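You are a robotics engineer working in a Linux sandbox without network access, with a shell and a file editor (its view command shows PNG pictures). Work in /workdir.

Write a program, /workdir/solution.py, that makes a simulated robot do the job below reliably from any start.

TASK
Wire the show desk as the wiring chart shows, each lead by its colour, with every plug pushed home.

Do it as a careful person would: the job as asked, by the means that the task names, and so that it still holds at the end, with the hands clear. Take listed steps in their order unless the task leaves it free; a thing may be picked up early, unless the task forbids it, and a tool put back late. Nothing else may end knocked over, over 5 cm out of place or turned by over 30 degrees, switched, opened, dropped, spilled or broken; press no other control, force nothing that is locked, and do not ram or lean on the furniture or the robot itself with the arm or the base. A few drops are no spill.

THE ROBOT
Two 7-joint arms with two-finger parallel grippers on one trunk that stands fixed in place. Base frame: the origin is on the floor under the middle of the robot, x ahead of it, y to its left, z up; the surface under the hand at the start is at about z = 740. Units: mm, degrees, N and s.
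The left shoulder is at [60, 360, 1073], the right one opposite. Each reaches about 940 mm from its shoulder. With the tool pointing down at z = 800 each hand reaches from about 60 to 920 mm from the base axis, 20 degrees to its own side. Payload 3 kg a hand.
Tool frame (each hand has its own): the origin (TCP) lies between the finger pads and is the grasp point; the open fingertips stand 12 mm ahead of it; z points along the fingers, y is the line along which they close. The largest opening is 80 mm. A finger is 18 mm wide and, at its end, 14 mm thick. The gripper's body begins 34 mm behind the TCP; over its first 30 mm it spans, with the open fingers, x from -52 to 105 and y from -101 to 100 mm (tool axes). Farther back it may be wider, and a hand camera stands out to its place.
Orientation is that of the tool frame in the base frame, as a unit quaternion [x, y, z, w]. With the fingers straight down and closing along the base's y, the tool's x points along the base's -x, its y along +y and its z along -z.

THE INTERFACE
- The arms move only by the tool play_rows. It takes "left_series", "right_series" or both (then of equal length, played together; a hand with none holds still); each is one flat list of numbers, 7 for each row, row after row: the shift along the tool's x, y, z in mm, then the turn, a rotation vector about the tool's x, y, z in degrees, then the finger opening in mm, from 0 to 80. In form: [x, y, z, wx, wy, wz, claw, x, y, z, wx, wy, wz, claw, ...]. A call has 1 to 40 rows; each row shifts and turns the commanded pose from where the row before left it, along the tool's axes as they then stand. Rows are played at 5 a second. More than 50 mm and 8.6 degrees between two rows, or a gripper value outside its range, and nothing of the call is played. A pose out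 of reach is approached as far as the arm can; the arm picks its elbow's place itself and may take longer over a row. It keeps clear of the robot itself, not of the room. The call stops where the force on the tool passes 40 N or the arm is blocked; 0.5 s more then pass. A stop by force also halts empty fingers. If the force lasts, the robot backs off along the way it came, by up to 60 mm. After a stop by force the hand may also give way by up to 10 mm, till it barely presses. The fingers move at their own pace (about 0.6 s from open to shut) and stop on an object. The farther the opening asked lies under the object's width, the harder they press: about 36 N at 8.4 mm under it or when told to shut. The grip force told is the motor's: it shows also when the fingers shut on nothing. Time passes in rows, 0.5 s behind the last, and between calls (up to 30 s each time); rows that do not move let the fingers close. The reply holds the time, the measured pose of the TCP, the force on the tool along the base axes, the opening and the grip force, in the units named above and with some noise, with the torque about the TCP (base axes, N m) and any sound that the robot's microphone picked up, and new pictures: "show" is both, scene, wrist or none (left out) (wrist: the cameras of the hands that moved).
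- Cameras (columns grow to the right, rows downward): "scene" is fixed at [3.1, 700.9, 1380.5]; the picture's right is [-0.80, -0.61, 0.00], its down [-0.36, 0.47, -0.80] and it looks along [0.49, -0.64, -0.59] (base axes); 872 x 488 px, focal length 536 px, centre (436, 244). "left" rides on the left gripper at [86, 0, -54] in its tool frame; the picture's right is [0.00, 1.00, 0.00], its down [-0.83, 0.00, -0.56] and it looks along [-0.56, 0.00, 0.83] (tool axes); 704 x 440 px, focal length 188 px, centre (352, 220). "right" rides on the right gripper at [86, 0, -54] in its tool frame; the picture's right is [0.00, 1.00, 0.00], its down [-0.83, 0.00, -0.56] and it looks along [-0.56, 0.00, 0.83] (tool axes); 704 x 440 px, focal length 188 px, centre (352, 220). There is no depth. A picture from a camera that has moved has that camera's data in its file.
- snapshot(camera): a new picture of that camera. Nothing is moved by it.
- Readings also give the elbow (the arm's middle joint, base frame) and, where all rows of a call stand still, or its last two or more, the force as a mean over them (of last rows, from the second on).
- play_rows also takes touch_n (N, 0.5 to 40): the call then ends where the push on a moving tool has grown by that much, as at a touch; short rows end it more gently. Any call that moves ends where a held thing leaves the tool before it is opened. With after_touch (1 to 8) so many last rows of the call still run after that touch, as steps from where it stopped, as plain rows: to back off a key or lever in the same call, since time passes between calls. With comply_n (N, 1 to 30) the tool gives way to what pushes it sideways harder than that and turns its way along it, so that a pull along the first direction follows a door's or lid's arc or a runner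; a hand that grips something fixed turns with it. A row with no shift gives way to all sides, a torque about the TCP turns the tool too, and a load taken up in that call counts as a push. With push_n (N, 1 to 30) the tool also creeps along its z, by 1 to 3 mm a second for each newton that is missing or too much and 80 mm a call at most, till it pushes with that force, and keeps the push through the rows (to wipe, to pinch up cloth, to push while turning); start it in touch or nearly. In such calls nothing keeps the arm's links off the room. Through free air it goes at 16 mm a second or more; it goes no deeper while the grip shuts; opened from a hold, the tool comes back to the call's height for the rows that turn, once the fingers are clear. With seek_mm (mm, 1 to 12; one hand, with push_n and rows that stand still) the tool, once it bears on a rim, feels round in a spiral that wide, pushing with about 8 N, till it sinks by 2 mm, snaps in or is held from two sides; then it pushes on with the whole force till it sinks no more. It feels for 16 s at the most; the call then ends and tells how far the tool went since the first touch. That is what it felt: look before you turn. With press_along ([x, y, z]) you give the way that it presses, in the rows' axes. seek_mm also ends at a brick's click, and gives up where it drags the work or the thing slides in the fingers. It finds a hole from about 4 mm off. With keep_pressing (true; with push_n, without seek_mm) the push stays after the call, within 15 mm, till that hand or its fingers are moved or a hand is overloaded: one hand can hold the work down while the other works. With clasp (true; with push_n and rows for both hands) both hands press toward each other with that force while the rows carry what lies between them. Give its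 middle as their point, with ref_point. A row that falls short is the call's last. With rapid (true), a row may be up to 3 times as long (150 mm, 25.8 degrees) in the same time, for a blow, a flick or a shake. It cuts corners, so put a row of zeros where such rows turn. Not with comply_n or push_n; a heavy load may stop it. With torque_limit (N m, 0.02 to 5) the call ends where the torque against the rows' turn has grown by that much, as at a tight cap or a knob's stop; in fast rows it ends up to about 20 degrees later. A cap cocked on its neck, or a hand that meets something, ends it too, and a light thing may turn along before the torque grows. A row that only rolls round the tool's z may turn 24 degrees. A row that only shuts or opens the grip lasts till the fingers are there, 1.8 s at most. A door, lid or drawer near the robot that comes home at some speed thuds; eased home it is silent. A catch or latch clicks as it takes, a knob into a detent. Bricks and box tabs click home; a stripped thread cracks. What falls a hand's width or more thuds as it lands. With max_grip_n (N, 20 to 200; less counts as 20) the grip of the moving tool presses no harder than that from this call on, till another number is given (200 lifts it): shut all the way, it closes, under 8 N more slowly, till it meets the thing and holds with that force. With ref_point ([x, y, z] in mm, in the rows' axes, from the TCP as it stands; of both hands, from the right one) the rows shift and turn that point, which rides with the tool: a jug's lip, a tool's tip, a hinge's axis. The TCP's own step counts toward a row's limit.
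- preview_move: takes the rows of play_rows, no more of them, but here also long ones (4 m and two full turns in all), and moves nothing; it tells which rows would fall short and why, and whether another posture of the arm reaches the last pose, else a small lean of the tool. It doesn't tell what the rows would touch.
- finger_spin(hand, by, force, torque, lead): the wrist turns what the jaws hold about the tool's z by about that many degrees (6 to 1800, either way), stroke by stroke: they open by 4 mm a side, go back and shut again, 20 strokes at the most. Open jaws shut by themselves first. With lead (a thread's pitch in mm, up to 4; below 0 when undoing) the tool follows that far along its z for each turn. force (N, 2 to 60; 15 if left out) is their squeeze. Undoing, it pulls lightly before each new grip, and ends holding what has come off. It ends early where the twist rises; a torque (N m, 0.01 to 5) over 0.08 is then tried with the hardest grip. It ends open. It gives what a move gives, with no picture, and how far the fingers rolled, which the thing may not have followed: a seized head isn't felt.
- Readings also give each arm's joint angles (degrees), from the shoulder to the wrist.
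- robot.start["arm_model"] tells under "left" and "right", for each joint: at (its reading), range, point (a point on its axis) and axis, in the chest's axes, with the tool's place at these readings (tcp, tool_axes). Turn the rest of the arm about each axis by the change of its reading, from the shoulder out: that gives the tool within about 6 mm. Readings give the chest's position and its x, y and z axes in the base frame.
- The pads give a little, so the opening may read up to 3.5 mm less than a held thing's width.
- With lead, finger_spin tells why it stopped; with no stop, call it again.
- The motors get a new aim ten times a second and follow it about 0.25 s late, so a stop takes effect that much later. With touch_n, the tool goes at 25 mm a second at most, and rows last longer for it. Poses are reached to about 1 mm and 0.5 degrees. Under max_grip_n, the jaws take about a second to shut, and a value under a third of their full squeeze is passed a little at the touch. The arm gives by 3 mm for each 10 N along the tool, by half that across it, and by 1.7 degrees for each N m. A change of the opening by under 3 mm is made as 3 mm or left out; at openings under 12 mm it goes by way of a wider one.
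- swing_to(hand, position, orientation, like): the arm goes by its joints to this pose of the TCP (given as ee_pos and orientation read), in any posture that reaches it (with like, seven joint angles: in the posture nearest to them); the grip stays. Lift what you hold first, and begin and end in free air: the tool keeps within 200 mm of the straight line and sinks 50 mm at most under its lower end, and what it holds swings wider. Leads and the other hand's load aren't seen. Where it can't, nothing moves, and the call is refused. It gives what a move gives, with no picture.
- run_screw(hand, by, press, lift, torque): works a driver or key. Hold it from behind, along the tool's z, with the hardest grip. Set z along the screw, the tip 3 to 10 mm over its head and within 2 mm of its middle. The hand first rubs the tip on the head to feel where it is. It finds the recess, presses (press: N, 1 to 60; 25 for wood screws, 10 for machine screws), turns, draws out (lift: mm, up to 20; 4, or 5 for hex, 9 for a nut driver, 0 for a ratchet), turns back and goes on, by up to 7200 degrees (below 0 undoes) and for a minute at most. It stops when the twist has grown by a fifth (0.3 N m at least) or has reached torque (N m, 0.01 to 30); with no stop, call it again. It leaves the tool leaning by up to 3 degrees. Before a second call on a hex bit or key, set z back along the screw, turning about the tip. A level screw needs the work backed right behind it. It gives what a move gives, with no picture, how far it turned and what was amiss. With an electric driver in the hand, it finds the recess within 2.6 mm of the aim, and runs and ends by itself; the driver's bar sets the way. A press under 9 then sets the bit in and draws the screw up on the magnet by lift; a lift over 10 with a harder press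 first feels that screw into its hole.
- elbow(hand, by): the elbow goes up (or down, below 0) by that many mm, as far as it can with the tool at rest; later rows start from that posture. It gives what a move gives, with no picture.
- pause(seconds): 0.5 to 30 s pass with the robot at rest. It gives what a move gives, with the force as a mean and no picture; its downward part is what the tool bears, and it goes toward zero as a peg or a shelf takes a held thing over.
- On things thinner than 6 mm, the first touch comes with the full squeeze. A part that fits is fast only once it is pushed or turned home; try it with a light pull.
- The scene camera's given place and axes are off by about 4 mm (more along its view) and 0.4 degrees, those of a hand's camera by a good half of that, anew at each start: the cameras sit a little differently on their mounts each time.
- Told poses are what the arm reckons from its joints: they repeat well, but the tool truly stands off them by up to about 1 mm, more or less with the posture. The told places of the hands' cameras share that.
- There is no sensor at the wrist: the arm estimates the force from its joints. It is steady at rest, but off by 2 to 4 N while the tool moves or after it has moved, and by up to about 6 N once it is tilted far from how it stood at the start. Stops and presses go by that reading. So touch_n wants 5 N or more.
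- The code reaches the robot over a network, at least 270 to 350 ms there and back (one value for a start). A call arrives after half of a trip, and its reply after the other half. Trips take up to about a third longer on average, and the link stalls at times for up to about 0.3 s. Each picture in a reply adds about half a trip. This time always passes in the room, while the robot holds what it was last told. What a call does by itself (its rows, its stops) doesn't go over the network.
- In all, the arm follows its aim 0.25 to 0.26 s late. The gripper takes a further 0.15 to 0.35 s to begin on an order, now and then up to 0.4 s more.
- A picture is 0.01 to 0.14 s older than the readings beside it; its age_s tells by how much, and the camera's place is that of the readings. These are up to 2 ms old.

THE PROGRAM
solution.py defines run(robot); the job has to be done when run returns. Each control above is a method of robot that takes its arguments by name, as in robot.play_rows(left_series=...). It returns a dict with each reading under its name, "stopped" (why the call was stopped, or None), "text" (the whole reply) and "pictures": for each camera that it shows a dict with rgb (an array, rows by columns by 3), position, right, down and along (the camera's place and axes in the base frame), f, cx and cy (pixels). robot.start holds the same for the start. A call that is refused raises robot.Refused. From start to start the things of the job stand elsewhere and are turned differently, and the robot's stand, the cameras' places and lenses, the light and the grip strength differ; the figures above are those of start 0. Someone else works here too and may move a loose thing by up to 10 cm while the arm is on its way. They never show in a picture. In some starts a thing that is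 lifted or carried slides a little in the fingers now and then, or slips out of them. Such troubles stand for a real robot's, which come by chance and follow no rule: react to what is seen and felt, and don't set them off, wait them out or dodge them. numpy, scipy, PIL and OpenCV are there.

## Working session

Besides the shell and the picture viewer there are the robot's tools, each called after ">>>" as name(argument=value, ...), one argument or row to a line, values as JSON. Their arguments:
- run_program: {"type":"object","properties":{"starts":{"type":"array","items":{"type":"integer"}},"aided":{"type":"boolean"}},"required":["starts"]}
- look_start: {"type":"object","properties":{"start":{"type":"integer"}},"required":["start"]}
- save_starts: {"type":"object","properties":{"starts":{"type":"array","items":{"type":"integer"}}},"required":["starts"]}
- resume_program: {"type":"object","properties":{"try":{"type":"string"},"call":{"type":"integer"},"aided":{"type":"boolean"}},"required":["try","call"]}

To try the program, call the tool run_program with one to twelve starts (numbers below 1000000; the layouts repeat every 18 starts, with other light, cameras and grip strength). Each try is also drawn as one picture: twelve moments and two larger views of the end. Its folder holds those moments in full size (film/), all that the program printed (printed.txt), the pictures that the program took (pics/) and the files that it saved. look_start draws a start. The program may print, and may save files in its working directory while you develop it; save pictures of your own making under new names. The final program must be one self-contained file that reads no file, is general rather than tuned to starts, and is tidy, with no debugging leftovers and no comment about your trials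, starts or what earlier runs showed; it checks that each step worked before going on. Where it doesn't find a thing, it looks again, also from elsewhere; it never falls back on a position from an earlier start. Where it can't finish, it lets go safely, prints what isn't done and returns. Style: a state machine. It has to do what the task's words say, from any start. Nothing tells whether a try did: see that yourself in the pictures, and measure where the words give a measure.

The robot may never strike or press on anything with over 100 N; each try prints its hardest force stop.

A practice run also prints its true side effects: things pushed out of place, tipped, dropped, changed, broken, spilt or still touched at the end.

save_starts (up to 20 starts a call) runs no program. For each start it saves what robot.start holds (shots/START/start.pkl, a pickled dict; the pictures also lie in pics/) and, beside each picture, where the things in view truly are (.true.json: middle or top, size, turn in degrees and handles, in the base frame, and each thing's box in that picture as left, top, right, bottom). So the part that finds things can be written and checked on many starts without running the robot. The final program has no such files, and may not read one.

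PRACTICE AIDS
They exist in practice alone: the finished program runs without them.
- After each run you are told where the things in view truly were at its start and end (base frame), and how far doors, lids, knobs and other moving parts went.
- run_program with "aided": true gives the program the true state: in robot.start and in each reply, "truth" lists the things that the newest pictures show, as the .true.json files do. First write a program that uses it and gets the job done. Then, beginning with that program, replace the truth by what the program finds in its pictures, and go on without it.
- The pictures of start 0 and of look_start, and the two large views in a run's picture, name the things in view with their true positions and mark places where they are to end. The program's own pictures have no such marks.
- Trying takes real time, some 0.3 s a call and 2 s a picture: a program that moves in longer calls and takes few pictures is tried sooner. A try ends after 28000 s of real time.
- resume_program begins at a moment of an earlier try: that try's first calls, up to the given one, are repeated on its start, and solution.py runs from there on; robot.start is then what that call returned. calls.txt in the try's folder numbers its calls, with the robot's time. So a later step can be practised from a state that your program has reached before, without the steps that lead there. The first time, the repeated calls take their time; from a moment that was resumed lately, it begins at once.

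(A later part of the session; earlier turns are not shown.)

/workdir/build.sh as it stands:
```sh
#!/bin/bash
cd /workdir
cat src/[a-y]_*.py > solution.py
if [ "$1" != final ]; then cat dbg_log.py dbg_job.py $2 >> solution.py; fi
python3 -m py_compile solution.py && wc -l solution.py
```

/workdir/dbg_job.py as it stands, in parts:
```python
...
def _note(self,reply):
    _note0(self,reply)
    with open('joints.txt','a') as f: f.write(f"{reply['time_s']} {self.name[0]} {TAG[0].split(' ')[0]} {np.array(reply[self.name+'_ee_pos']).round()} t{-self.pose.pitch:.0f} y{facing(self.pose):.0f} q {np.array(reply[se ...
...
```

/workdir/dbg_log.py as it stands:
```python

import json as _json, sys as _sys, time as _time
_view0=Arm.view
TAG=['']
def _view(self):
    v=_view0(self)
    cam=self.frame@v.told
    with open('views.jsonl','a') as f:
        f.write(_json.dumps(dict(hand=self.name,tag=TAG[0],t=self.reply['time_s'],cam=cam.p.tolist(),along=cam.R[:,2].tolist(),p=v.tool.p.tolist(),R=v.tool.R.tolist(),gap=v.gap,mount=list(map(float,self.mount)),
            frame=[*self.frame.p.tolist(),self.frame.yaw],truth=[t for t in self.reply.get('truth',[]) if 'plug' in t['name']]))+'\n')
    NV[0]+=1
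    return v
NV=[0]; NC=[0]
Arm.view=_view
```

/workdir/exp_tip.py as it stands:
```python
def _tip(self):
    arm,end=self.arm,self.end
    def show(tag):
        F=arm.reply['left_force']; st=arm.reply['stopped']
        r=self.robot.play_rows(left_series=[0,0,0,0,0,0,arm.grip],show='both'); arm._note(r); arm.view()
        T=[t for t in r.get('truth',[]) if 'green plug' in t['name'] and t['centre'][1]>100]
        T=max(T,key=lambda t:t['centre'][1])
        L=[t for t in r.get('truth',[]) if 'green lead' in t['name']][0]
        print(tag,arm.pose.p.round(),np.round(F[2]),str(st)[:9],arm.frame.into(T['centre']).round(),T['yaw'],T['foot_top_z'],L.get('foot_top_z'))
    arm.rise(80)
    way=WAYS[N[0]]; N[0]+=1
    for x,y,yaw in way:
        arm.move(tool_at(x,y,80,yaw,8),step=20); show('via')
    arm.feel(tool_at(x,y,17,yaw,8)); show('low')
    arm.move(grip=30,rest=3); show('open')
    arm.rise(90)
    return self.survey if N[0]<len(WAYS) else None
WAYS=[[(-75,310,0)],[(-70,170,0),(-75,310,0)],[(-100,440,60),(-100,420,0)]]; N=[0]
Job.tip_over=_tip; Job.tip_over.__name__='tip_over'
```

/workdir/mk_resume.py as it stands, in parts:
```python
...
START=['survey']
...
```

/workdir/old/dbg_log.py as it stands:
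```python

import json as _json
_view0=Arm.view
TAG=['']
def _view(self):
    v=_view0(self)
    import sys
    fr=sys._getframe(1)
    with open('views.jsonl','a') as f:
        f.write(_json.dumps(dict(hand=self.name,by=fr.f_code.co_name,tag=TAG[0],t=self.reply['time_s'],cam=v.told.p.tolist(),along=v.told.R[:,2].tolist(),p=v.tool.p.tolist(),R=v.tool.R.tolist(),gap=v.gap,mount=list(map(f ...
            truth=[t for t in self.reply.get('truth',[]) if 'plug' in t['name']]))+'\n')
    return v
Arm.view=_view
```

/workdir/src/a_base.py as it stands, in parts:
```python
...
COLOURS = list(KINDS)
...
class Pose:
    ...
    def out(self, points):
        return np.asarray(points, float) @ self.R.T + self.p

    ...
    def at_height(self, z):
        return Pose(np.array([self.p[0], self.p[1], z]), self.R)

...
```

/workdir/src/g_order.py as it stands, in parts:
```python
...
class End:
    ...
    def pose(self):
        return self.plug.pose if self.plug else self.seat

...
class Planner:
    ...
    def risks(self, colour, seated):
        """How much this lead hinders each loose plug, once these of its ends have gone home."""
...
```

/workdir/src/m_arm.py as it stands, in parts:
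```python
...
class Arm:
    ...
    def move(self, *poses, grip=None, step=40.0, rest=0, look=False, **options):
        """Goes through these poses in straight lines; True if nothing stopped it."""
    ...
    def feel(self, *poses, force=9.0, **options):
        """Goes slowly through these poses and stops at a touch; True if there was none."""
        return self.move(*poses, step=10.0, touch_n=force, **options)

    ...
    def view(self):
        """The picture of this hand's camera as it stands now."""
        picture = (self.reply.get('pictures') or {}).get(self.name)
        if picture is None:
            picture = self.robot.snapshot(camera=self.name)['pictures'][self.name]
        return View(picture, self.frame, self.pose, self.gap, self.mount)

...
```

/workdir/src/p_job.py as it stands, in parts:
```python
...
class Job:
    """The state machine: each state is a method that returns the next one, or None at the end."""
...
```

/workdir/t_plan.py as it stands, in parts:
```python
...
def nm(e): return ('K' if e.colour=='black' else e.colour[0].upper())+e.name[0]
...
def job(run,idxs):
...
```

>>> resume_program(
  try="021_start55",
  call=386,
  aided=true,
)

```text
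start 55: the program ran to its end; ended at 1078 s after 67 calls; force stops 0; side effects: sd green lead b is still touched; picture: runs/026_start55/film.png
truly, at the start (base frame, mm): yellow lead middle [386.0, 191.0, 744.0]; yellow plug middle [508.0, 209.0, 746.0], turned -97.0 degrees; yellow plug middle [513.0, 150.0, 746.0], turned -93.0 degrees; green lead middle [363.0, 262.0, 744.0]; green plug middle [490.0, 310.0, 747.0], turned -79.0 degrees; green plug middle [485.0, 253.0, 747.0], turned -82.0 degrees; red lead middle [398.0, -25.0, 743.0]; red plug middle [502.0, 56.0, 747.0], turned -65.0 degrees; red plug middle [527.0, 2.0, 747.0], turned -65.0 degrees; orange lead middle [313.0, -148.0, 744.0]; orange plug middle [447.0, -145.0, 746.0], turned -102.0 degrees; orange plug middle [421.0, -202.0, 747.0], turned -99.0 degrees; black lead middle [408.0, -154.0, 744.0]; black plug middle [507.0, -70.0, 746.0], turned -62.0 degrees; black plug middle [532.0, -125.0, 746.0], turned -64.0 degrees; blue lead middle [425.0, -259.0, 743.0]
truly, at the end (base frame, mm): yellow lead middle [475.0, 218.0, 754.0]; yellow plug middle [580.0, 347.0, 772.0], turned -89.0 degrees; yellow plug middle [580.0, 90.0, 772.0], turned -91.0 degrees; green lead middle [463.0, 188.0, 773.0]; green plug middle [582.0, 52.0, 772.0], turned -90.0 degrees; green plug middle [496.0, 369.0, 814.0], turned -154.0 degrees; red lead middle [473.0, 112.0, 757.0]; red plug middle [591.0, 210.0, 772.0], turned -90.0 degrees; red plug middle [591.0, 14.0, 772.0], turned -90.0 degrees; orange lead middle [465.0, -123.0, 755.0]; orange plug middle [580.0, -24.0, 773.0], turned -90.0 degrees; orange plug middle [580.0, -215.0, 772.0], turned -90.0 degrees; black lead middle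 [472.0, -186.0, 754.0]; black plug middle [581.0, -62.0, 772.0], turned -90.0 degrees; black plug middle [581.0, -305.0, 772.0], turned -90.0 degrees; blue lead middle [474.0, -270.0, 754.0]
via [-75. 310.  80.] -1.0 None [-69. 309.  70.] -149.0 [802.0, 818.0] None
low [-75. 310.  18.] 2.0 None [-70. 310.   8.] -113.0 [740.0, 756.0] None
open [-75. 310.  17.] -0.0 None [-71. 311.   8.] -4.0 [740.0, 756.0] None
via [-71. 170.  81.] -1.0 None [-66. 170.  73.] 174.0 [803.0, 823.0] None
via [-75. 309.  80.] -1.0 None [-70. 309.  72.] 175.0 [803.0, 822.0] None
low [-76. 310.  17.] -0.0 None [-71. 310.   9.] 175.0 [740.0, 759.0] None
open [-76. 310.  17.] -0.0 None [-71. 309.   8.] -143.0 [740.0, 757.0] None
via [-100.  441.   80.] -1.0 None [-97. 444.  73.] -128.0 [804.0, 822.0] None
via [-100.  420.   80.] -1.0 None [-95. 420.  73.] 179.0 [804.0, 822.0] None
low [-101.  420.   17.] -0.0 None [-95. 420.  11.] 179.0 [742.0, 759.0] None
open [-101.  420.   17.] 0.0 None [-96. 421.   9.] -136.0 [739.0, 759.0] None
left: ['Gd']
```

```bash
cd /workdir && ls runs/026_start55/pics | tr '\n' ' '; python3 - <<'EOF'
import cv2,glob,numpy as np
fs=sorted(glob.glob('/workdir/runs/026_start55/pics/*scene.png'))
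ims=[]
for f in fs:
    im=cv2.imread(f)[150:420,150:620]
    cv2.putText(im,f.split('/')[-1],(3,12),0,0.45,(255,0,255),1)
    ims.append(im)
while len(ims)%3: ims.append(ims[0]*0)
cv2.imwrite('/workdir/v/a.png',np.vstack([np.hstack(ims[i:i+3]) for i in range(0,len(ims),3)]))
EOF
```

```text
441_left.json 441_left.png 443_left.json 443_left.png 445_left.json 445_left.png 447_left.json 447_left.png 450_right.json 450_right.png 452_right.json 452_right.png 454_right.json 454_right.png 457_left.json 457_left.png 462_left.json 462_left.png 462_scene.json 462_scene.png 464_left.json 464_left.png 464_scene.json 464_scene.png 466_left.json 466_left.png 466_scene.json 466_scene.png 470_left.json 470_left.png 472_left.json 472_left.png 474_left.json 474_left.png 476_left.json 476_left.png 481_left.json 481_left.png 481_scene.json 481_scene.png 483_left.json 483_left.png 483_scene.json 483_scene.png 485_left.json 485_left.png 485_scene.json 485_scene.png 487_left.json 487_left.png 487_scene.json 487_scene.png 490_left.json 490_left.png 492_left.json 492_left.png 494_left.json 494_left.png 496_left.json 496_left.png 501_left.json 501_left.png 501_scene.json 501_scene.png 503_left.json 503_left.png 503_scene.json 503_scene.png 505_left.json 505_left.png 505_scene.json 505_scene.png 507_left.json 507_left.png 507_scene.json 507_scene.png 
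```

View /workdir/v/a.png

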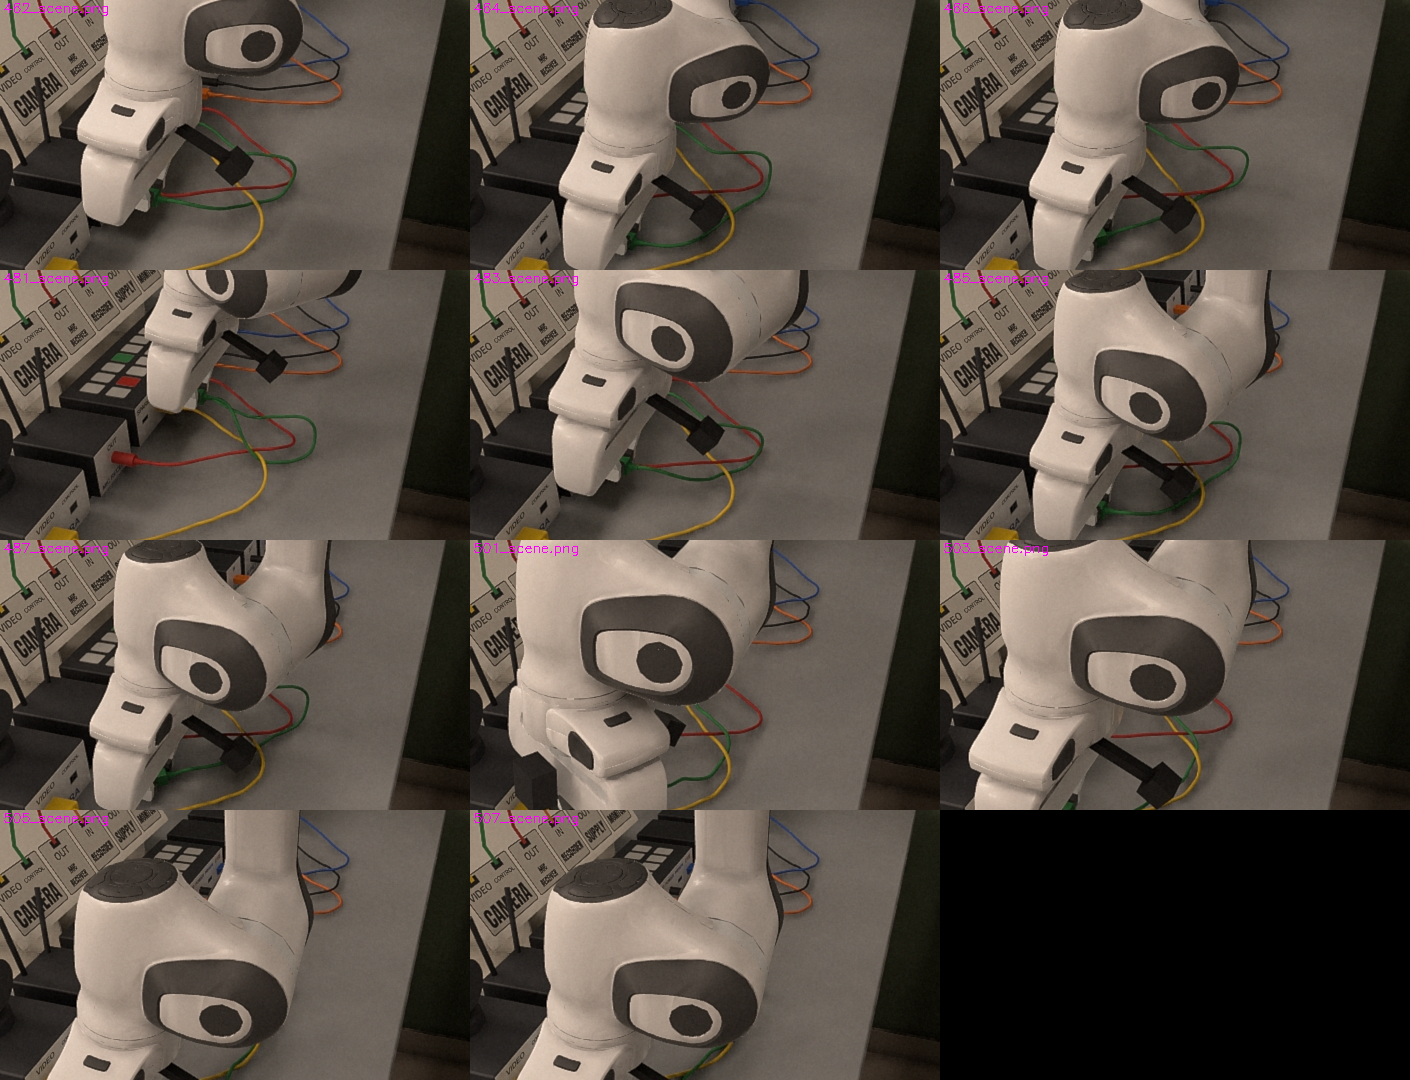

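```bash
cd /workdir && sed -i 's/^WAYS=.*/WAYS=[[(-65,185,0)],[(-120,60,0)],[(-260,200,90),(-270,60,0)],[(-200,330,0)]]; N=[0]/; s/show=.both./show="wrist"/' exp_tip.py && python3 mk_resume.py 021_start55 927.4 exp_tip.py
```

```text
1600 solution.py
['386 927.4 s play_rows\n'] ['Bd', 'Bm', 'Gm', 'Kd', 'Km', 'Od', 'Om', 'Rd', 'Rm', 'Yd', 'Ym'] l
```

>>> resume_program(
  try="021_start55",
  call=386,
  aided=true,
)

```text
start 55: the program crashed; ended at 1017 s after 39 calls; force stops 0; side effects: sd green lead b is still touched; picture: runs/027_start55/film.png
truly, at the start (base frame, mm): yellow lead middle [386.0, 191.0, 744.0]; yellow plug middle [508.0, 209.0, 746.0], turned -97.0 degrees; yellow plug middle [513.0, 150.0, 746.0], turned -93.0 degrees; green lead middle [363.0, 262.0, 744.0]; green plug middle [490.0, 310.0, 747.0], turned -79.0 degrees; green plug middle [485.0, 253.0, 747.0], turned -82.0 degrees; red lead middle [398.0, -25.0, 743.0]; red plug middle [502.0, 56.0, 747.0], turned -65.0 degrees; red plug middle [527.0, 2.0, 747.0], turned -65.0 degrees; orange lead middle [313.0, -148.0, 744.0]; orange plug middle [447.0, -145.0, 746.0], turned -102.0 degrees; orange plug middle [421.0, -202.0, 747.0], turned -99.0 degrees; black lead middle [408.0, -154.0, 744.0]; black plug middle [507.0, -70.0, 746.0], turned -62.0 degrees; black plug middle [532.0, -125.0, 746.0], turned -64.0 degrees; blue lead middle [425.0, -259.0, 743.0]
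truly, at the end (base frame, mm): yellow lead middle [477.0, 205.0, 754.0]; yellow plug middle [580.0, 347.0, 772.0], turned -89.0 degrees; yellow plug middle [580.0, 90.0, 772.0], turned -90.0 degrees; green lead middle [450.0, 88.0, 777.0]; green plug middle [582.0, 52.0, 772.0], turned -90.0 degrees; green plug middle [479.0, 8.0, 814.0], turned -171.0 degrees; red lead middle [475.0, 103.0, 757.0]; red plug middle [591.0, 210.0, 772.0], turned -90.0 degrees; red plug middle [591.0, 14.0, 772.0], turned -90.0 degrees; orange lead middle [465.0, -123.0, 755.0]; orange plug middle [580.0, -24.0, 773.0], turned -90.0 degrees; orange plug middle [580.0, -215.0, 772.0], turned -90.0 degrees; black lead middle [472.0, -186.0, 754.0]; black plug middle [581.0, -62.0, 772.0], turned -90.0 degrees; black plug middle [581.0, -305.0, 772.0], turned -90.0 degrees; blue lead middle [474.0, -270.0, 754.0]
via [-65. 186.  80.] 0.0 None [-59. 185.  69.] 177.0 [801.0, 818.0] None
low [-65. 184.  19.] 4.0 None [-59. 184.   8.] -171.0 [740.0, 756.0] None
open [-65. 185.  19.] -0.0 None [-57. 189.   9.] 169.0 [738.0, 761.0] None
Traceback (most recent call last):
  File "solution.py", line 1503, in run
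    Job(robot).run()
    ~~~~~~~~~~~~~~^^
  File "solution.py", line 1550, in _run
    state=state(); a=self.arm; n+=1
  File "solution.py", line 1594, in _tip
    arm.move(tool_at(x,y,80,yaw,8),step=20); show('via')
                                             ~~~~^^^^^^^
  File "solution.py", line 1588, in show
    T=max(T,key=lambda t:t['centre'][1])
ValueError: max() iterable argument is empty
```

```bash
cd /workdir && cat t_plan.py | head -60; ls runs | awk -F_start '{printf "%s:%d ", $0, $2%18} END {print ""}' | tr ' ' '\n' | grep -E '^(01[5-9]|02[01])' | tr '\n' ' '; for r in runs/01[5-9]_* runs/02[01]_*; do n=${r##*start}; [ -f $r/log.txt ] && echo "L$((n%18)) ${r#runs/} tugs=$(grep -c ' tug tcp' $r/log.txt) $(grep -oP '(?<=choose )[A-Z][md]' $r/log.txt | tr '\n' ' ') $(tail -1 $r/log.txt)"; done | sort -V | cut -c1-170
```

```text
# offline: rebuild a Job from logged surveys and show the plan.  usage: t_plan.py run leftIdx rightIdx [home ends]
from dev import *
SY=dict(Yd=392,Gd=347,Rd=256,Ym=136,Gm=98,Rm=60,Om=22,Km=-16,Bm=-92,Od=-169,Kd=-259,Bd=-349)
import re
CN=dict(Y='yellow',G='green',R='red',O='orange',K='black',B='blue')
def nm(e): return ('K' if e.colour=='black' else e.colour[0].upper())+e.name[0]
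class FakeArm(Arm):
    def __init__(s,name): s.name=name; s.side=1 if name=='left' else -1; s.views=[]
    def off_by(s,p): return 0,0
    def rise(s,z): pass
    def park(s): pass
    def look(s,p): return s.views.pop(0)
def job(run,idxs):
    V=run_views(run); log=open(f'runs/{run}/log.txt').read()
    sy={n:float(y) for n,y in re.findall(r'([A-Z][md])(-?[0-9.]+)',([l for l in log.split('\n') if 'find_sockets' in l and 'survey' in l]+[''])[0])} or SY
    J=Job.__new__(Job); J.arms=[FakeArm('left'),FakeArm('right')]; J.ends=[]; J.cords={}; J.fresh=set(); J.arm=None
    for c in 'YGROKB':
        p=[End(CN[c],n,J.arms[c in 'OKB'],sy[c+n[0]]) for n in ('mixer','device')]; p[0].partner,p[1].partner=p[1],p[0]; J.ends+=p
    J.vs={}
    for i in idxs:
        line=[l for l in log.split('\n') if f'survey v{i} ' in l][0]
        a=J.arms[V[i]['hand']=='right']; a.frame=level(*V[i]['frame']); a.views=[mview(m) for m in V[i:i+3]]; J.vs[a]=list(a.views)
        for e in J.ends:
            if nm(e)+'=' in line: e.home=True; e.tries=1
        J.arm=a; J.searches=2; J.survey()
    J.planner=Planner(J.ends,[e for e in J.ends if e.plug and not e.home],J.cords)
    return J
def draw(J,a,gs=(),s=1.5):
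    im,f=ortho(J.vs[a],Area(a.side),s=s)
    for e in J.ends:
        if e.arm is a and e.plug and not e.home:
            poly(im,f(e.pose.out([[-14,-8,0],[14,-8,0],[22,0,0],[14,8,0],[-14,8,0]])),(255,255,255))
    for g in gs:
        for sd in (-1,1): poly(im,f(g.tool.out(box([-9,9],sd*(g.gap/2+np.array([0,14])),[12])[[0,1,3,2]])),(255,0,255))
        if g.path: poly(im,f(np.array([g.tool.p]+[p.p for p in g.path])),(0,255,255),False)
    return im
if __name__=='__main__':
    ims=[]
    for arg in sys.argv[1:]:
        run,idx=arg.split(':'); J=job(run,list(map(int,idx.split(','))))
        t=time.time(); P=J.planner; c=P.costs(); print(arg,' '.join(f"{nm(e)}:{c[e]:.2f}/"+(f"{P.grasps[e].cost:.1f}" if P.grasps[e] else 'X') for e in sorted(c,key=c.get)),'%.1fs'%(time.time()-t))
        for a in J.cords:
            gs=[]
            for e in P.loose:
                if e.arm is a:
                    g=P.grasps[e]
                    if not g:
                        t=time.time(); g=plan_tug(e,J.cords[a],P.solids(e)); print('  tug',nm(e),g and (g.tool.p,g.path[-1].p,round(wrap(facing(g.tool))),round(wrap(facing(g.path[-1]))),round(-g.tool.pitch),round(g.cost,2)),'%.1fs'%(time.time()-t))
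                    if g: gs.append(g)
            im=draw(J,a,gs,1.3); cv2.putText(im,arg,(3,12),0,.45,(255,0,255),1); ims.append(im)
    sheet(ims,'v/a.png',2,rot=False)
015_start19:1 015_start20:2 015_start21:3 015_start22:4 015_start23:5 015_start24:6 015_start25:7 015_start28:10 015_start30:12 015_start31:13 015_start33:15 015_start34:16 016_start33:15 017_start36:0 017_start41:5 017_start42:6 017_start43:7 017_start44:8 017_start45:9 017_start47:11 017_start48:12 017_start50:14 017_start51:15 017_start52:16 017_start53:17 018_start45:9 019_start45:9 020_start45:9 021_start45:9 021_start47:11 021_start54:0 021_start55:1 021_start56:2 021_start57:3 021_start58:4 021_start59:5 021_start61:7 021_start66:12 021_start68:14 021_start69:15 L0 017_start36 tugs=1 Yd Ym Rd Rm Gd Gm Kd Km Om Od Bm Bd Gm  END []
L0 021_start54 tugs=2 Yd Ym Rd Rm Gd Gm Kd Km Om Od Bm Bd Gm Gm  END []
L1 015_start19 tugs=1 Gm Bd Bm Km Kd Kd Od Om Gd Yd Ym Rd Rm  END []
L1 021_start55 tugs=7 Yd Ym Rd Rm Bd Bm Km Kd Kd Od Om Gm Yd Gd Gm Gd Gm Gd Gd Gd Gd Gd Gd Gd Gd Gd Gd Gd Gd  END ['Gd']
L2 015_start20 tugs=1 Ym Om Od Yd Rd Rm Gm Bm Bd Kd Km Gd Km  END []
L2 021_start56 tugs=1 Ym Om Od Yd Rd Rm Gd Gm Bm Bd Kd Km Km  END []
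L3 015_start21 tugs=1 Gm Gd Ym Yd Rd Rd Rm Km Kd Kd Om Od Bm Bd  END []
L3 021_start57 tugs=1 Gm Gd Ym Yd Rd Rd Rm Km Kd Km Om Od Bm Bd  END []
L4 015_start22 tugs=0 Ym Yd Rd Rm Gd Gm Om Od Km Kd Bm Bd  END []
L4 021_start58 tugs=0 Ym Yd Rd Ym Rm Gd Gm Om Od Km Kd Bm Bd Bd Gd  END []
L5 015_start23 tugs=8 Gm Gd Gd Yd Ym Om Od Bd Bm Kd Km Ym Ym Km Ym Ym Rm Rm Rd Rd  END []
L5 017_start41 tugs=7 Gm Gd Gd Yd Ym Om Od Bd Bm Kd Km Ym Km Ym Ym Ym Rd Rd Rm  END []
L5 021_start59 tugs=6 Gm Gd Gd Yd Ym Ym Om Od Bd Bm Kd Om Km Km Ym Rd Rm Ym Ym  END []
L6 015_start24 tugs=5 Ym Yd Rm Rd Rd Gm Gd Gd Gd Gd Kd Km Om Od Bd Bm Gd  END []
L6 017_start42 tugs=5 Ym Yd Kd Km Om Od Rd Rm Gm Gd Yd Gd Gd Gd Od Od Bd Bm  END []
L7 015_start25 tugs=2 Yd Ym Rd Rm Gm Gd Om Od Bm Bd Kd Km Km Gm  END []
L7 017_start43 tugs=14 Yd Ym Rd Rm Ym Om Od Bm Bd Kd Km Kd Km Km Gm Yd Gd Gm Gd Gm Gd Yd Gd Yd Gd Gd Gm Gm Gm Gm  END []
L7 021_start61 tugs=8 Yd Ym Rd Rm Gd Gm Om Od Bm Bd Om Bd Om Kd Km Gm Gm Yd Gm Yd Gd Gm Gm Km Km  END []
L8 017_start44 tugs=2 Km Kd Od Om Bm Bm Yd Ym Gm Yd Gd Bd Gd Rd Rm  END []
L9 017_start45 tugs=5 Yd Ym Rd Rm Gm Gd Gd Km Kd Om Od Gd Gd Od Od Bm Bd  END []
L9 018_start45 tugs=0  END ['Gd', 'Om', 'Od', 'Bm', 'Bd']
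L9 019_start45 tugs=0  END ['Gd', 'Om', 'Od', 'Bm', 'Bd']
L9 020_start45 tugs=0  END ['Gd', 'Om', 'Od', 'Bm', 'Bd']
L9 021_start45 tugs=4 Yd Ym Rd Rm Gm Gd Km Kd Om Od Gd Gd Od Bm Bd Gd  END []
L10 015_start28 tugs=2 Gm Gd Kd Km Bm Bd Om Om Od Od Ym Yd Rd Rm  END []
L11 017_start47 tugs=4 Gm Gd Yd Ym Kd Km Od Od Ym Ym Ym Rd Rm Om Km Om Kd Km Om Om Om Om Om Bm Bd  END []
L11 021_start47 tugs=3 Gm Gd Yd Ym Kd Km Bm Bd Ym Ym Ym Rd Rm Om Od Od  END []
L12 015_start30 tugs=1 Yd Ym Rd Rm Gm Gd Om Od Kd Km Km Bd Bm Bd Bd  END []
L12 017_start48 tugs=7 Yd Ym Rd Rm Gm Gd Gd Om Od Kd Km Km Bd Bm Km Kd Bm Km Bm Od Kd Bm Bm Kd Bm Bm  END []
L12 021_start66 tugs=8 Yd Ym Rd Rm Gm Gd Gm Om Od Kd Km Km Bd Bm Od Bm Od Bd Gd Gd Bm Kd Km Bd Bm Bm Km Kd Bm Bm Bm  END []
L13 015_start31 tugs=2 Yd Ym Rd Rm Gm Gd Kd Km Om Od Bm Bd Bm Bm  END []
L14 017_start50 tugs=7 Yd Ym Gm Gd Gd Rd Rm Om Od Kd Km Km Rd Rd Om Km Om Od Km Km Bm Bd  END []
L14 021_start68 tugs=9 Yd Ym Gm Gm Gm Gm Gm Gm Gd Gd Rm Rd Om Od Kd Km Om Km Om Rd Km Km Km Bm Bd Rd  END []
L15 015_start33 tugs=0 Ym Yd Rd Rm Gm Gd Om Od Kd Km Bm Bd  END []
L15 016_start33 tugs=0  END ['Gd', 'Om', 'Od', 'Km', 'Kd', 'Bm', 'Bd']
L15 017_start51 tugs=1 Ym Yd Rd Rm Gm Gd Om Od Kd Gd Km Bm Bd  END []
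L15 021_start69 tugs=1 Ym Yd Rd Rm Gm Gd Om Od Kd Om Gd Km Bm Bd  END []
L16 015_start34 tugs=3 Km Kd Yd Ym Rd Rm Gm Gd Kd Om Od Od Od Bm Bd  END []
L16 017_start52 tugs=3 Km Kd Yd Ym Rd Rm Gd Gm Gd Kd Om Od Od Bm Bd  END []
L17 017_start53 tugs=1 Om Od Km Rd Rm Gd Gm Ym Yd Gm Yd Kd Bm Bd Gd  END []
```

```bash
cd /workdir && ./build.sh >/dev/null && cat dev.py | head -30 && cat > t_bias.py <<'EOF'
from t_plan import *
import pickle
runs='021_start54 021_start55 015_start19 021_start56 021_start57 021_start58 021_start59 017_start42 021_start61 017_start43 015_start25 017_start44 021_start45 015_start28 021_start47 021_start66 015_start31 021_start68 021_start69 017_start52 017_start53'.split()
def order(P,bias):
    loose=P.loose; sets,bits=np.arange(1<<len(loose)),np.arange(len(loose))[:,None]; done=sets>>bits&1
    if not hasattr(P,'st'):
        step=np.zeros(done.shape)
        for colour in COLOURS:
            own=[k for k,e in enumerate(loose) if e.colour==colour]
            for state in itertools.product((0,1),repeat=len(own)):
                seated=[loose[k] for k,f in zip(own,state) if f]
                step[:,(done[own].T==state).all(axis=1)]+=P.risks(colour,seated)[:,None]
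        step[:,0]=[g.cost if g else 1.0 for g in P.grasps.values()]
        P.st=np.minimum(step,1.0)*(1+0.05*done.sum(axis=0))
    step=P.st.copy()
    for k,o in enumerate(loose):
        half=done[loose.index(o.partner)] if o.partner in loose else o.partner.home
        harm=(0.6*half+0.15*np.exp(min(o.pose.p[0]+40,0)/30)+bias*(o.colour=='green'))*(1-done[k])
        step[[e.arm is o.arm and e.colour!=o.colour for e in loose]]+=harm
    to_go=np.zeros(len(sets))
    for _ in loose:
        total=np.where(done,np.inf,step+to_go[sets|1<<bits]); to_go=np.append(total.min(axis=0)[:-1],0.0)
    s=0; out=[]
    for _ in loose:
        k=total[:,s].argmin(); out.append(nm(loose[k])); s|=1<<k
    return ' '.join(o for o in out if o[0] in 'YGR')+' %.2f'%to_go[0]
for r in runs:
    log=open(f'runs/{r}/log.txt').read(); first=log.split('choose')
    idx=[int(x) for x in re.findall(r'survey v(\d+) [^\n]*-> choose',log)[:2]]
    J=job(r,idx)
    print('L%d'%(int(r.split('start')[1])%18),' | '.join(order(J.planner,b) for b in (0,0.03,0.06,0.12)),flush=True)
EOF
python3 t_bias.py
```

```text
import glob,os,pickle,json,sys,time
src=''.join(open(f).read() for f in sorted(glob.glob('/workdir/src/[a-y]_*.py')))
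exec(compile(src,'src','exec'))
from PIL import Image
def start_views(s):
    d=pickle.load(open(f'/workdir/shots/{s}/start.pkl','rb'))
    F=level(0,0,740)
    return [View(d['pictures'][h],F,F.inverse()@Pose(np.array(d[h+'_ee_pos']),Rotation.from_quat(d[h+'_orientation']).as_matrix()),d[h+'_finger_gap'],np.zeros(6)) for h in ('left','right')]
CAMR=np.array([[0,1,0],[-0.8275,0,-0.5615],[-0.5615,0,0.8275]]).T
def file_view(png,gap=80,mount=np.zeros(6)):
    d=json.load(open(png[:-4]+'.json')); d['rgb']=np.array(Image.open(png).convert('RGB'))
    R=np.column_stack([d[k] for k in ('right','down','along')])@CAMR.T
    return View(d,Pose(np.array(d['position'])-R@CAMERA_IN_TOOL,R),gap,mount)
def u8(v): return np.ascontiguousarray(np.clip(v.rgb,0,255).astype(np.uint8))
def poly(im,px,col=(255,0,255),closed=True,s=1):
    cv2.polylines(im,[np.round(((np.clip(px,-3000,3000)+.5)*s-.5)*16).astype(np.int32)],closed,col,1,cv2.LINE_AA,shift=4)
def sheet(ims,out,cols=3,rot=True,scale=1):
    ims=[np.ascontiguousarray(i[::-1,::-1]) if rot else i for i in ims]
    if scale!=1: ims=[cv2.resize(i,None,fx=scale,fy=scale,interpolation=cv2.INTER_AREA if scale<1 else cv2.INTER_CUBIC) for i in ims]
    h=max(i.shape[0] for i in ims);w=max(i.shape[1] for i in ims)
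    M=np.zeros((h*((len(ims)+cols-1)//cols),w*min(cols,len(ims)),3),np.uint8)
    for k,i in enumerate(ims): M[(k//cols)*h:(k//cols)*h+i.shape[0],(k%cols)*w:(k%cols)*w+i.shape[1]]=i
    Image.fromarray(M).save(out)
def run_views(run):
    run=f'/workdir/runs/{run}'
    pics=[(f[:-5]+'.png',json.load(open(f))) for f in sorted(glob.glob(run+'/pics/*.json')) if 'true' not in f]
    out=[];k0=0
    for l in open(run+'/views.jsonl'):
        m=json.loads(l)
        c=[k for k,(f,j) in enumerate(pics) if m['hand'] in f and np.allclose(j['position'],m['cam'],atol=.06) and np.allclose(j['along'],m['along'],atol=3e-4)]
L0 Yd Ym Rd Rm Gm Gd 2.95 | Gm Gd Yd Ym Rd Rm 3.03 | Gm Gd Yd Ym Rd Rm 3.03 | Gm Gd Yd Ym Rd Rm 3.03
L1 Yd Ym Rd Rm Gm Gd 5.39 | Gm Gd Yd Ym Rd Rm 5.41 | Gm Gd Yd Ym Rd Rm 5.41 | Gm Gd Yd Ym Rd Rm 5.41
L1 Gm Gd Yd Ym Rd Rm 5.33 | Gm Gd Yd Ym Rd Rm 5.33 | Gm Gd Yd Ym Rd Rm 5.33 | Gm Gd Yd Ym Rd Rm 5.33
L2 Ym Yd Rd Rm Gm Gd 3.11 | Ym Yd Rd Rm Gm Gd 3.35 | Gm Gd Yd Ym Rd Rm 3.54 | Gm Gd Yd Ym Rd Rm 3.54
L3 Gm Gd Ym Yd Rd Rm 2.36 | Gm Gd Ym Yd Rd Rm 2.36 | Gm Gd Ym Yd Rd Rm 2.36 | Gm Gd Ym Yd Rd Rm 2.36
L4 Ym Yd Rd Rm Gm Gd 3.65 | Rd Rm Gm Gd Ym Yd 3.81 | Rd Rm Gm Gd Ym Yd 3.93 | Rd Rm Gm Gd Ym Yd 4.17
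L5 Gm Gd Yd Ym Rd Rm 4.24 | Gm Gd Yd Ym Rd Rm 4.24 | Gm Gd Yd Ym Rd Rm 4.24 | Gm Gd Yd Ym Rd Rm 4.24
L6 Ym Yd Rd Rm Gm Gd 3.75 | Ym Yd Rd Rm Gm Gd 3.99 | Gm Gd Ym Yd Rm Rd 4.00 | Gm Gd Ym Yd Rm Rd 4.00
L7 Yd Ym Rd Rm Gm Gd 3.82 | Yd Ym Rd Rm Gm Gd 4.06 | Gm Gd Yd Ym Rd Rm 4.06 | Gm Gd Yd Ym Rd Rm 4.06
L7 Yd Ym Rd Rm Gm Gd 3.95 | Yd Ym Rd Rm Gm Gd 4.19 | Gm Gd Yd Ym Rd Rm 4.25 | Gm Gd Yd Ym Rd Rm 4.25
L7 Yd Ym Rd Rm Gm Gd 3.80 | Gm Gd Yd Ym Rd Rm 4.03 | Gm Gd Yd Ym Rd Rm 4.03 | Gm Gd Yd Ym Rd Rm 4.03
L8 Yd Ym Rd Rm Gm Gd 3.93 | Gm Gd Yd Ym Rd Rm 3.96 | Gm Gd Yd Ym Rd Rm 3.96 | Gm Gd Yd Ym Rd Rm 3.96
L9 Yd Ym Rd Rm Gm Gd 2.97 | Yd Ym Rd Rm Gm Gd 3.21 | Yd Ym Rd Rm Gm Gd 3.45 | Yd Ym Rd Rm Gm Gd 3.93
L10 Gm Gd Yd Ym Rd Rm 3.07 | Gm Gd Yd Ym Rd Rm 3.07 | Gm Gd Yd Ym Rd Rm 3.07 | Gm Gd Yd Ym Rd Rm 3.07
L11 Gm Gd Yd Ym Rd Rm 3.40 | Gm Gd Yd Ym Rd Rm 3.40 | Gm Gd Yd Ym Rd Rm 3.40 | Gm Gd Yd Ym Rd Rm 3.40
L12 Yd Ym Rd Rm Gm Gd 2.72 | Rd Rm Gm Gd Ym Yd 2.96 | Rd Rm Gm Gd Ym Yd 3.08 | Rd Rm Gm Gd Ym Yd 3.32
L13 Yd Ym Rd Rm Gm Gd 1.51 | Yd Ym Rd Rm Gm Gd 1.75 | Yd Ym Rd Rm Gm Gd 1.99 | Gm Gd Yd Ym Rd Rm 2.05
L14 Yd Ym Rd Rm Gm Gd 2.83 | Gm Gd Yd Ym Rd Rm 3.04 | Gm Gd Yd Ym Rd Rm 3.04 | Gm Gd Yd Ym Rd Rm 3.04
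L15 Ym Yd Rd Rm Gm Gd 2.15 | Ym Yd Rd Rm Gm Gd 2.39 | Rd Rm Gm Gd Yd Ym 2.53 | Rd Rm Gm Gd Yd Ym 2.77
L16 Yd Ym Rd Rm Gm Gd 2.87 | Yd Ym Rd Rm Gm Gd 3.11 | Yd Ym Rd Rm Gm Gd 3.35 | Gm Gd Yd Ym Rd Rm 3.76
L17 Rd Rm Gd Gm Yd Ym 4.27 | Rd Rm Gd Gm Yd Ym 4.39 | Rd Rm Gd Gm Yd Ym 4.51 | Rd Rm Gd Gm Yd Ym 4.75
```

```bash
cd /workdir && cat > exp_shed.py <<'EOF'
def _shed(self):
    arm=self.arm
    def show(tag):
        r=self.robot.play_rows(right_series=[0,0,0,0,0,0,arm.grip],show='wrist'); arm._note(r); arm.view()
        print(tag,arm.pose.p.round(),arm.reply['right_force'],arm.gap)
    arm.grip=0; show('start')
    arm.move(grip=40,rest=2); show('open')
    arm.move(arm.aim.at_height(50),step=20); show('50')
    print(arm.feel(arm.aim.at_height(160))); show('160')
    return None
Job.shed=_shed; START[0]='shed'
EOF
python3 mk_resume.py 021_start66 820.8 exp_shed.py
```

```text
1592 solution.py
['353 820.8 s play_rows\n'] ['Bd', 'Gm', 'Kd', 'Km', 'Od', 'Om', 'Rd', 'Rm', 'Yd', 'Ym'] r
```

>>> resume_program(
  try="021_start66",
  call=353,
)

```text
start 66: the program ran to its end; ended at 834 s after 7 calls; force stops 0; side effects: none; picture: runs/028_start66/film.png
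truly, at the start (base frame, mm): yellow lead middle [410.0, 52.0, 743.0]; yellow plug middle [527.0, 103.0, 746.0], turned -80.0 degrees; yellow plug middle [537.0, 44.0, 746.0], turned -80.0 degrees; green lead middle [433.0, 206.0, 743.0]; green plug middle [560.0, 231.0, 747.0], turned -92.0 degrees; green plug middle [558.0, 171.0, 747.0], turned -92.0 degrees; red lead middle [512.0, -8.0, 743.0]; red plug middle [641.0, 16.0, 747.0], turned -93.0 degrees; red plug middle [638.0, -44.0, 747.0], turned -92.0 degrees; orange lead middle [408.0, -290.0, 743.0]; orange plug middle [513.0, -217.0, 745.0], turned -69.0 degrees; orange plug middle [535.0, -273.0, 745.0], turned -70.0 degrees; black lead middle [443.0, -123.0, 743.0]; black plug middle [566.0, -85.0, 746.0], turned -86.0 degrees; black plug middle [570.0, -145.0, 746.0], turned -86.0 degrees; blue lead middle [401.0, -348.0, 743.0]
truly, at the end (base frame, mm): yellow lead middle [582.0, 145.0, 759.0]; yellow plug middle [680.0, 297.0, 772.0], turned -89.0 degrees; yellow plug middle [680.0, 40.0, 772.0], turned -89.0 degrees; green lead middle [535.0, 27.0, 749.0]; green plug middle [537.0, 158.0, 747.0], turned -26.0 degrees; green plug middle [682.0, 2.0, 772.0], turned -90.0 degrees; red lead middle [591.0, 37.0, 758.0]; red plug middle [691.0, 160.0, 772.0], turned -90.0 degrees; red plug middle [691.0, -36.0, 772.0], turned -90.0 degrees; orange lead middle [583.0, -155.0, 759.0]; orange plug middle [680.0, -74.0, 772.0], turned -89.0 degrees; orange plug middle [681.0, -265.0, 772.0], turned -90.0 degrees; black lead middle [571.0, -227.0, 758.0]; black plug middle [680.0, -113.0, 772.0], turned -88.0 degrees; black plug middle [681.0, -355.0, 772.0], turned -91.0 degrees; blue lead middle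 [571.0, -294.0, 755.0]
start [-139.  -99.   17.] [-1.1, -1.0, 2.1] 0.0
open [-139.  -98.   17.] [-0.3, 0.0, 2.4] 39.5
50 [-139.  -99.   49.] [-0.6, -0.8, 0.6] 40.1
True
160 [-139.  -99.  159.] [-1.4, -0.5, -0.3] 40.1
left: ['Gd', 'Bm']
```

>>> resume_program(
  try="021_start66",
  call=520,
)

```text
start 66: the program ran to its end; ended at 1233 s after 7 calls; force stops 1, the hardest at 48 N; side effects: none; picture: runs/029_start66/film.png
truly, at the start (base frame, mm): yellow lead middle [410.0, 52.0, 743.0]; yellow plug middle [527.0, 103.0, 746.0], turned -80.0 degrees; yellow plug middle [537.0, 44.0, 746.0], turned -80.0 degrees; green lead middle [433.0, 206.0, 743.0]; green plug middle [560.0, 231.0, 747.0], turned -92.0 degrees; green plug middle [558.0, 171.0, 747.0], turned -92.0 degrees; red lead middle [512.0, -8.0, 743.0]; red plug middle [641.0, 16.0, 747.0], turned -93.0 degrees; red plug middle [638.0, -44.0, 747.0], turned -92.0 degrees; orange lead middle [408.0, -290.0, 743.0]; orange plug middle [513.0, -217.0, 745.0], turned -69.0 degrees; orange plug middle [535.0, -273.0, 745.0], turned -70.0 degrees; black lead middle [443.0, -123.0, 743.0]; black plug middle [566.0, -85.0, 746.0], turned -86.0 degrees; black plug middle [570.0, -145.0, 746.0], turned -86.0 degrees; blue lead middle [401.0, -348.0, 743.0]
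truly, at the end (base frame, mm): yellow lead middle [577.0, 156.0, 754.0]; yellow plug middle [680.0, 297.0, 772.0], turned -89.0 degrees; yellow plug middle [680.0, 40.0, 772.0], turned -89.0 degrees; green lead middle [574.0, 130.0, 756.0]; green plug middle [682.0, 251.0, 772.0], turned -90.0 degrees; green plug middle [682.0, 2.0, 772.0], turned -91.0 degrees; red lead middle [583.0, 40.0, 755.0]; red plug middle [691.0, 160.0, 772.0], turned -90.0 degrees; red plug middle [691.0, -36.0, 772.0], turned -90.0 degrees; orange lead middle [586.0, -177.0, 777.0]; orange plug middle [680.0, -74.0, 772.0], turned -90.0 degrees; orange plug middle [681.0, -265.0, 772.0], turned -90.0 degrees; black lead middle [524.0, -218.0, 754.0]; black plug middle [681.0, -112.0, 772.0], turned -88.0 degrees; black plug middle [561.0, -381.0, 750.0], turned -130.0 degrees; blue lead middle [558.0, -378.0, 752.0]
start [-140. -261.   21.] [1.3, -1.3, -1.4] 3.0
open [-135. -259.   24.] [18.9, 1.2, -1.9] 37.0
50 [-135. -259.   48.] [19.3, 2.4, -3.4] 36.9
True
160 [-141. -262.  158.] [-0.2, -1.5, -0.6] 40.1
left: ['Gd', 'Bm']
```

```bash
cd /workdir && python3 - <<'EOF'
import cv2,glob,numpy as np
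ims=[]
for r in ('028','029'):
    fs=sorted(glob.glob(f'/workdir/runs/{r}_start66/pics/*right.png'))[-4:]
    for f in (fs[0],fs[1],fs[3]):
        im=np.ascontiguousarray(cv2.imread(f)[::-1,::-1][20:400,120:590])
        cv2.putText(im,r+f.split('/')[-1],(3,12),0,0.45,(255,0,255),1)
        ims.append(im)
cv2.imwrite('/workdir/v/a.png',np.vstack([np.hstack(ims[i:i+3]) for i in range(0,len(ims),3)]))
EOF
```

```text
(no output)
```

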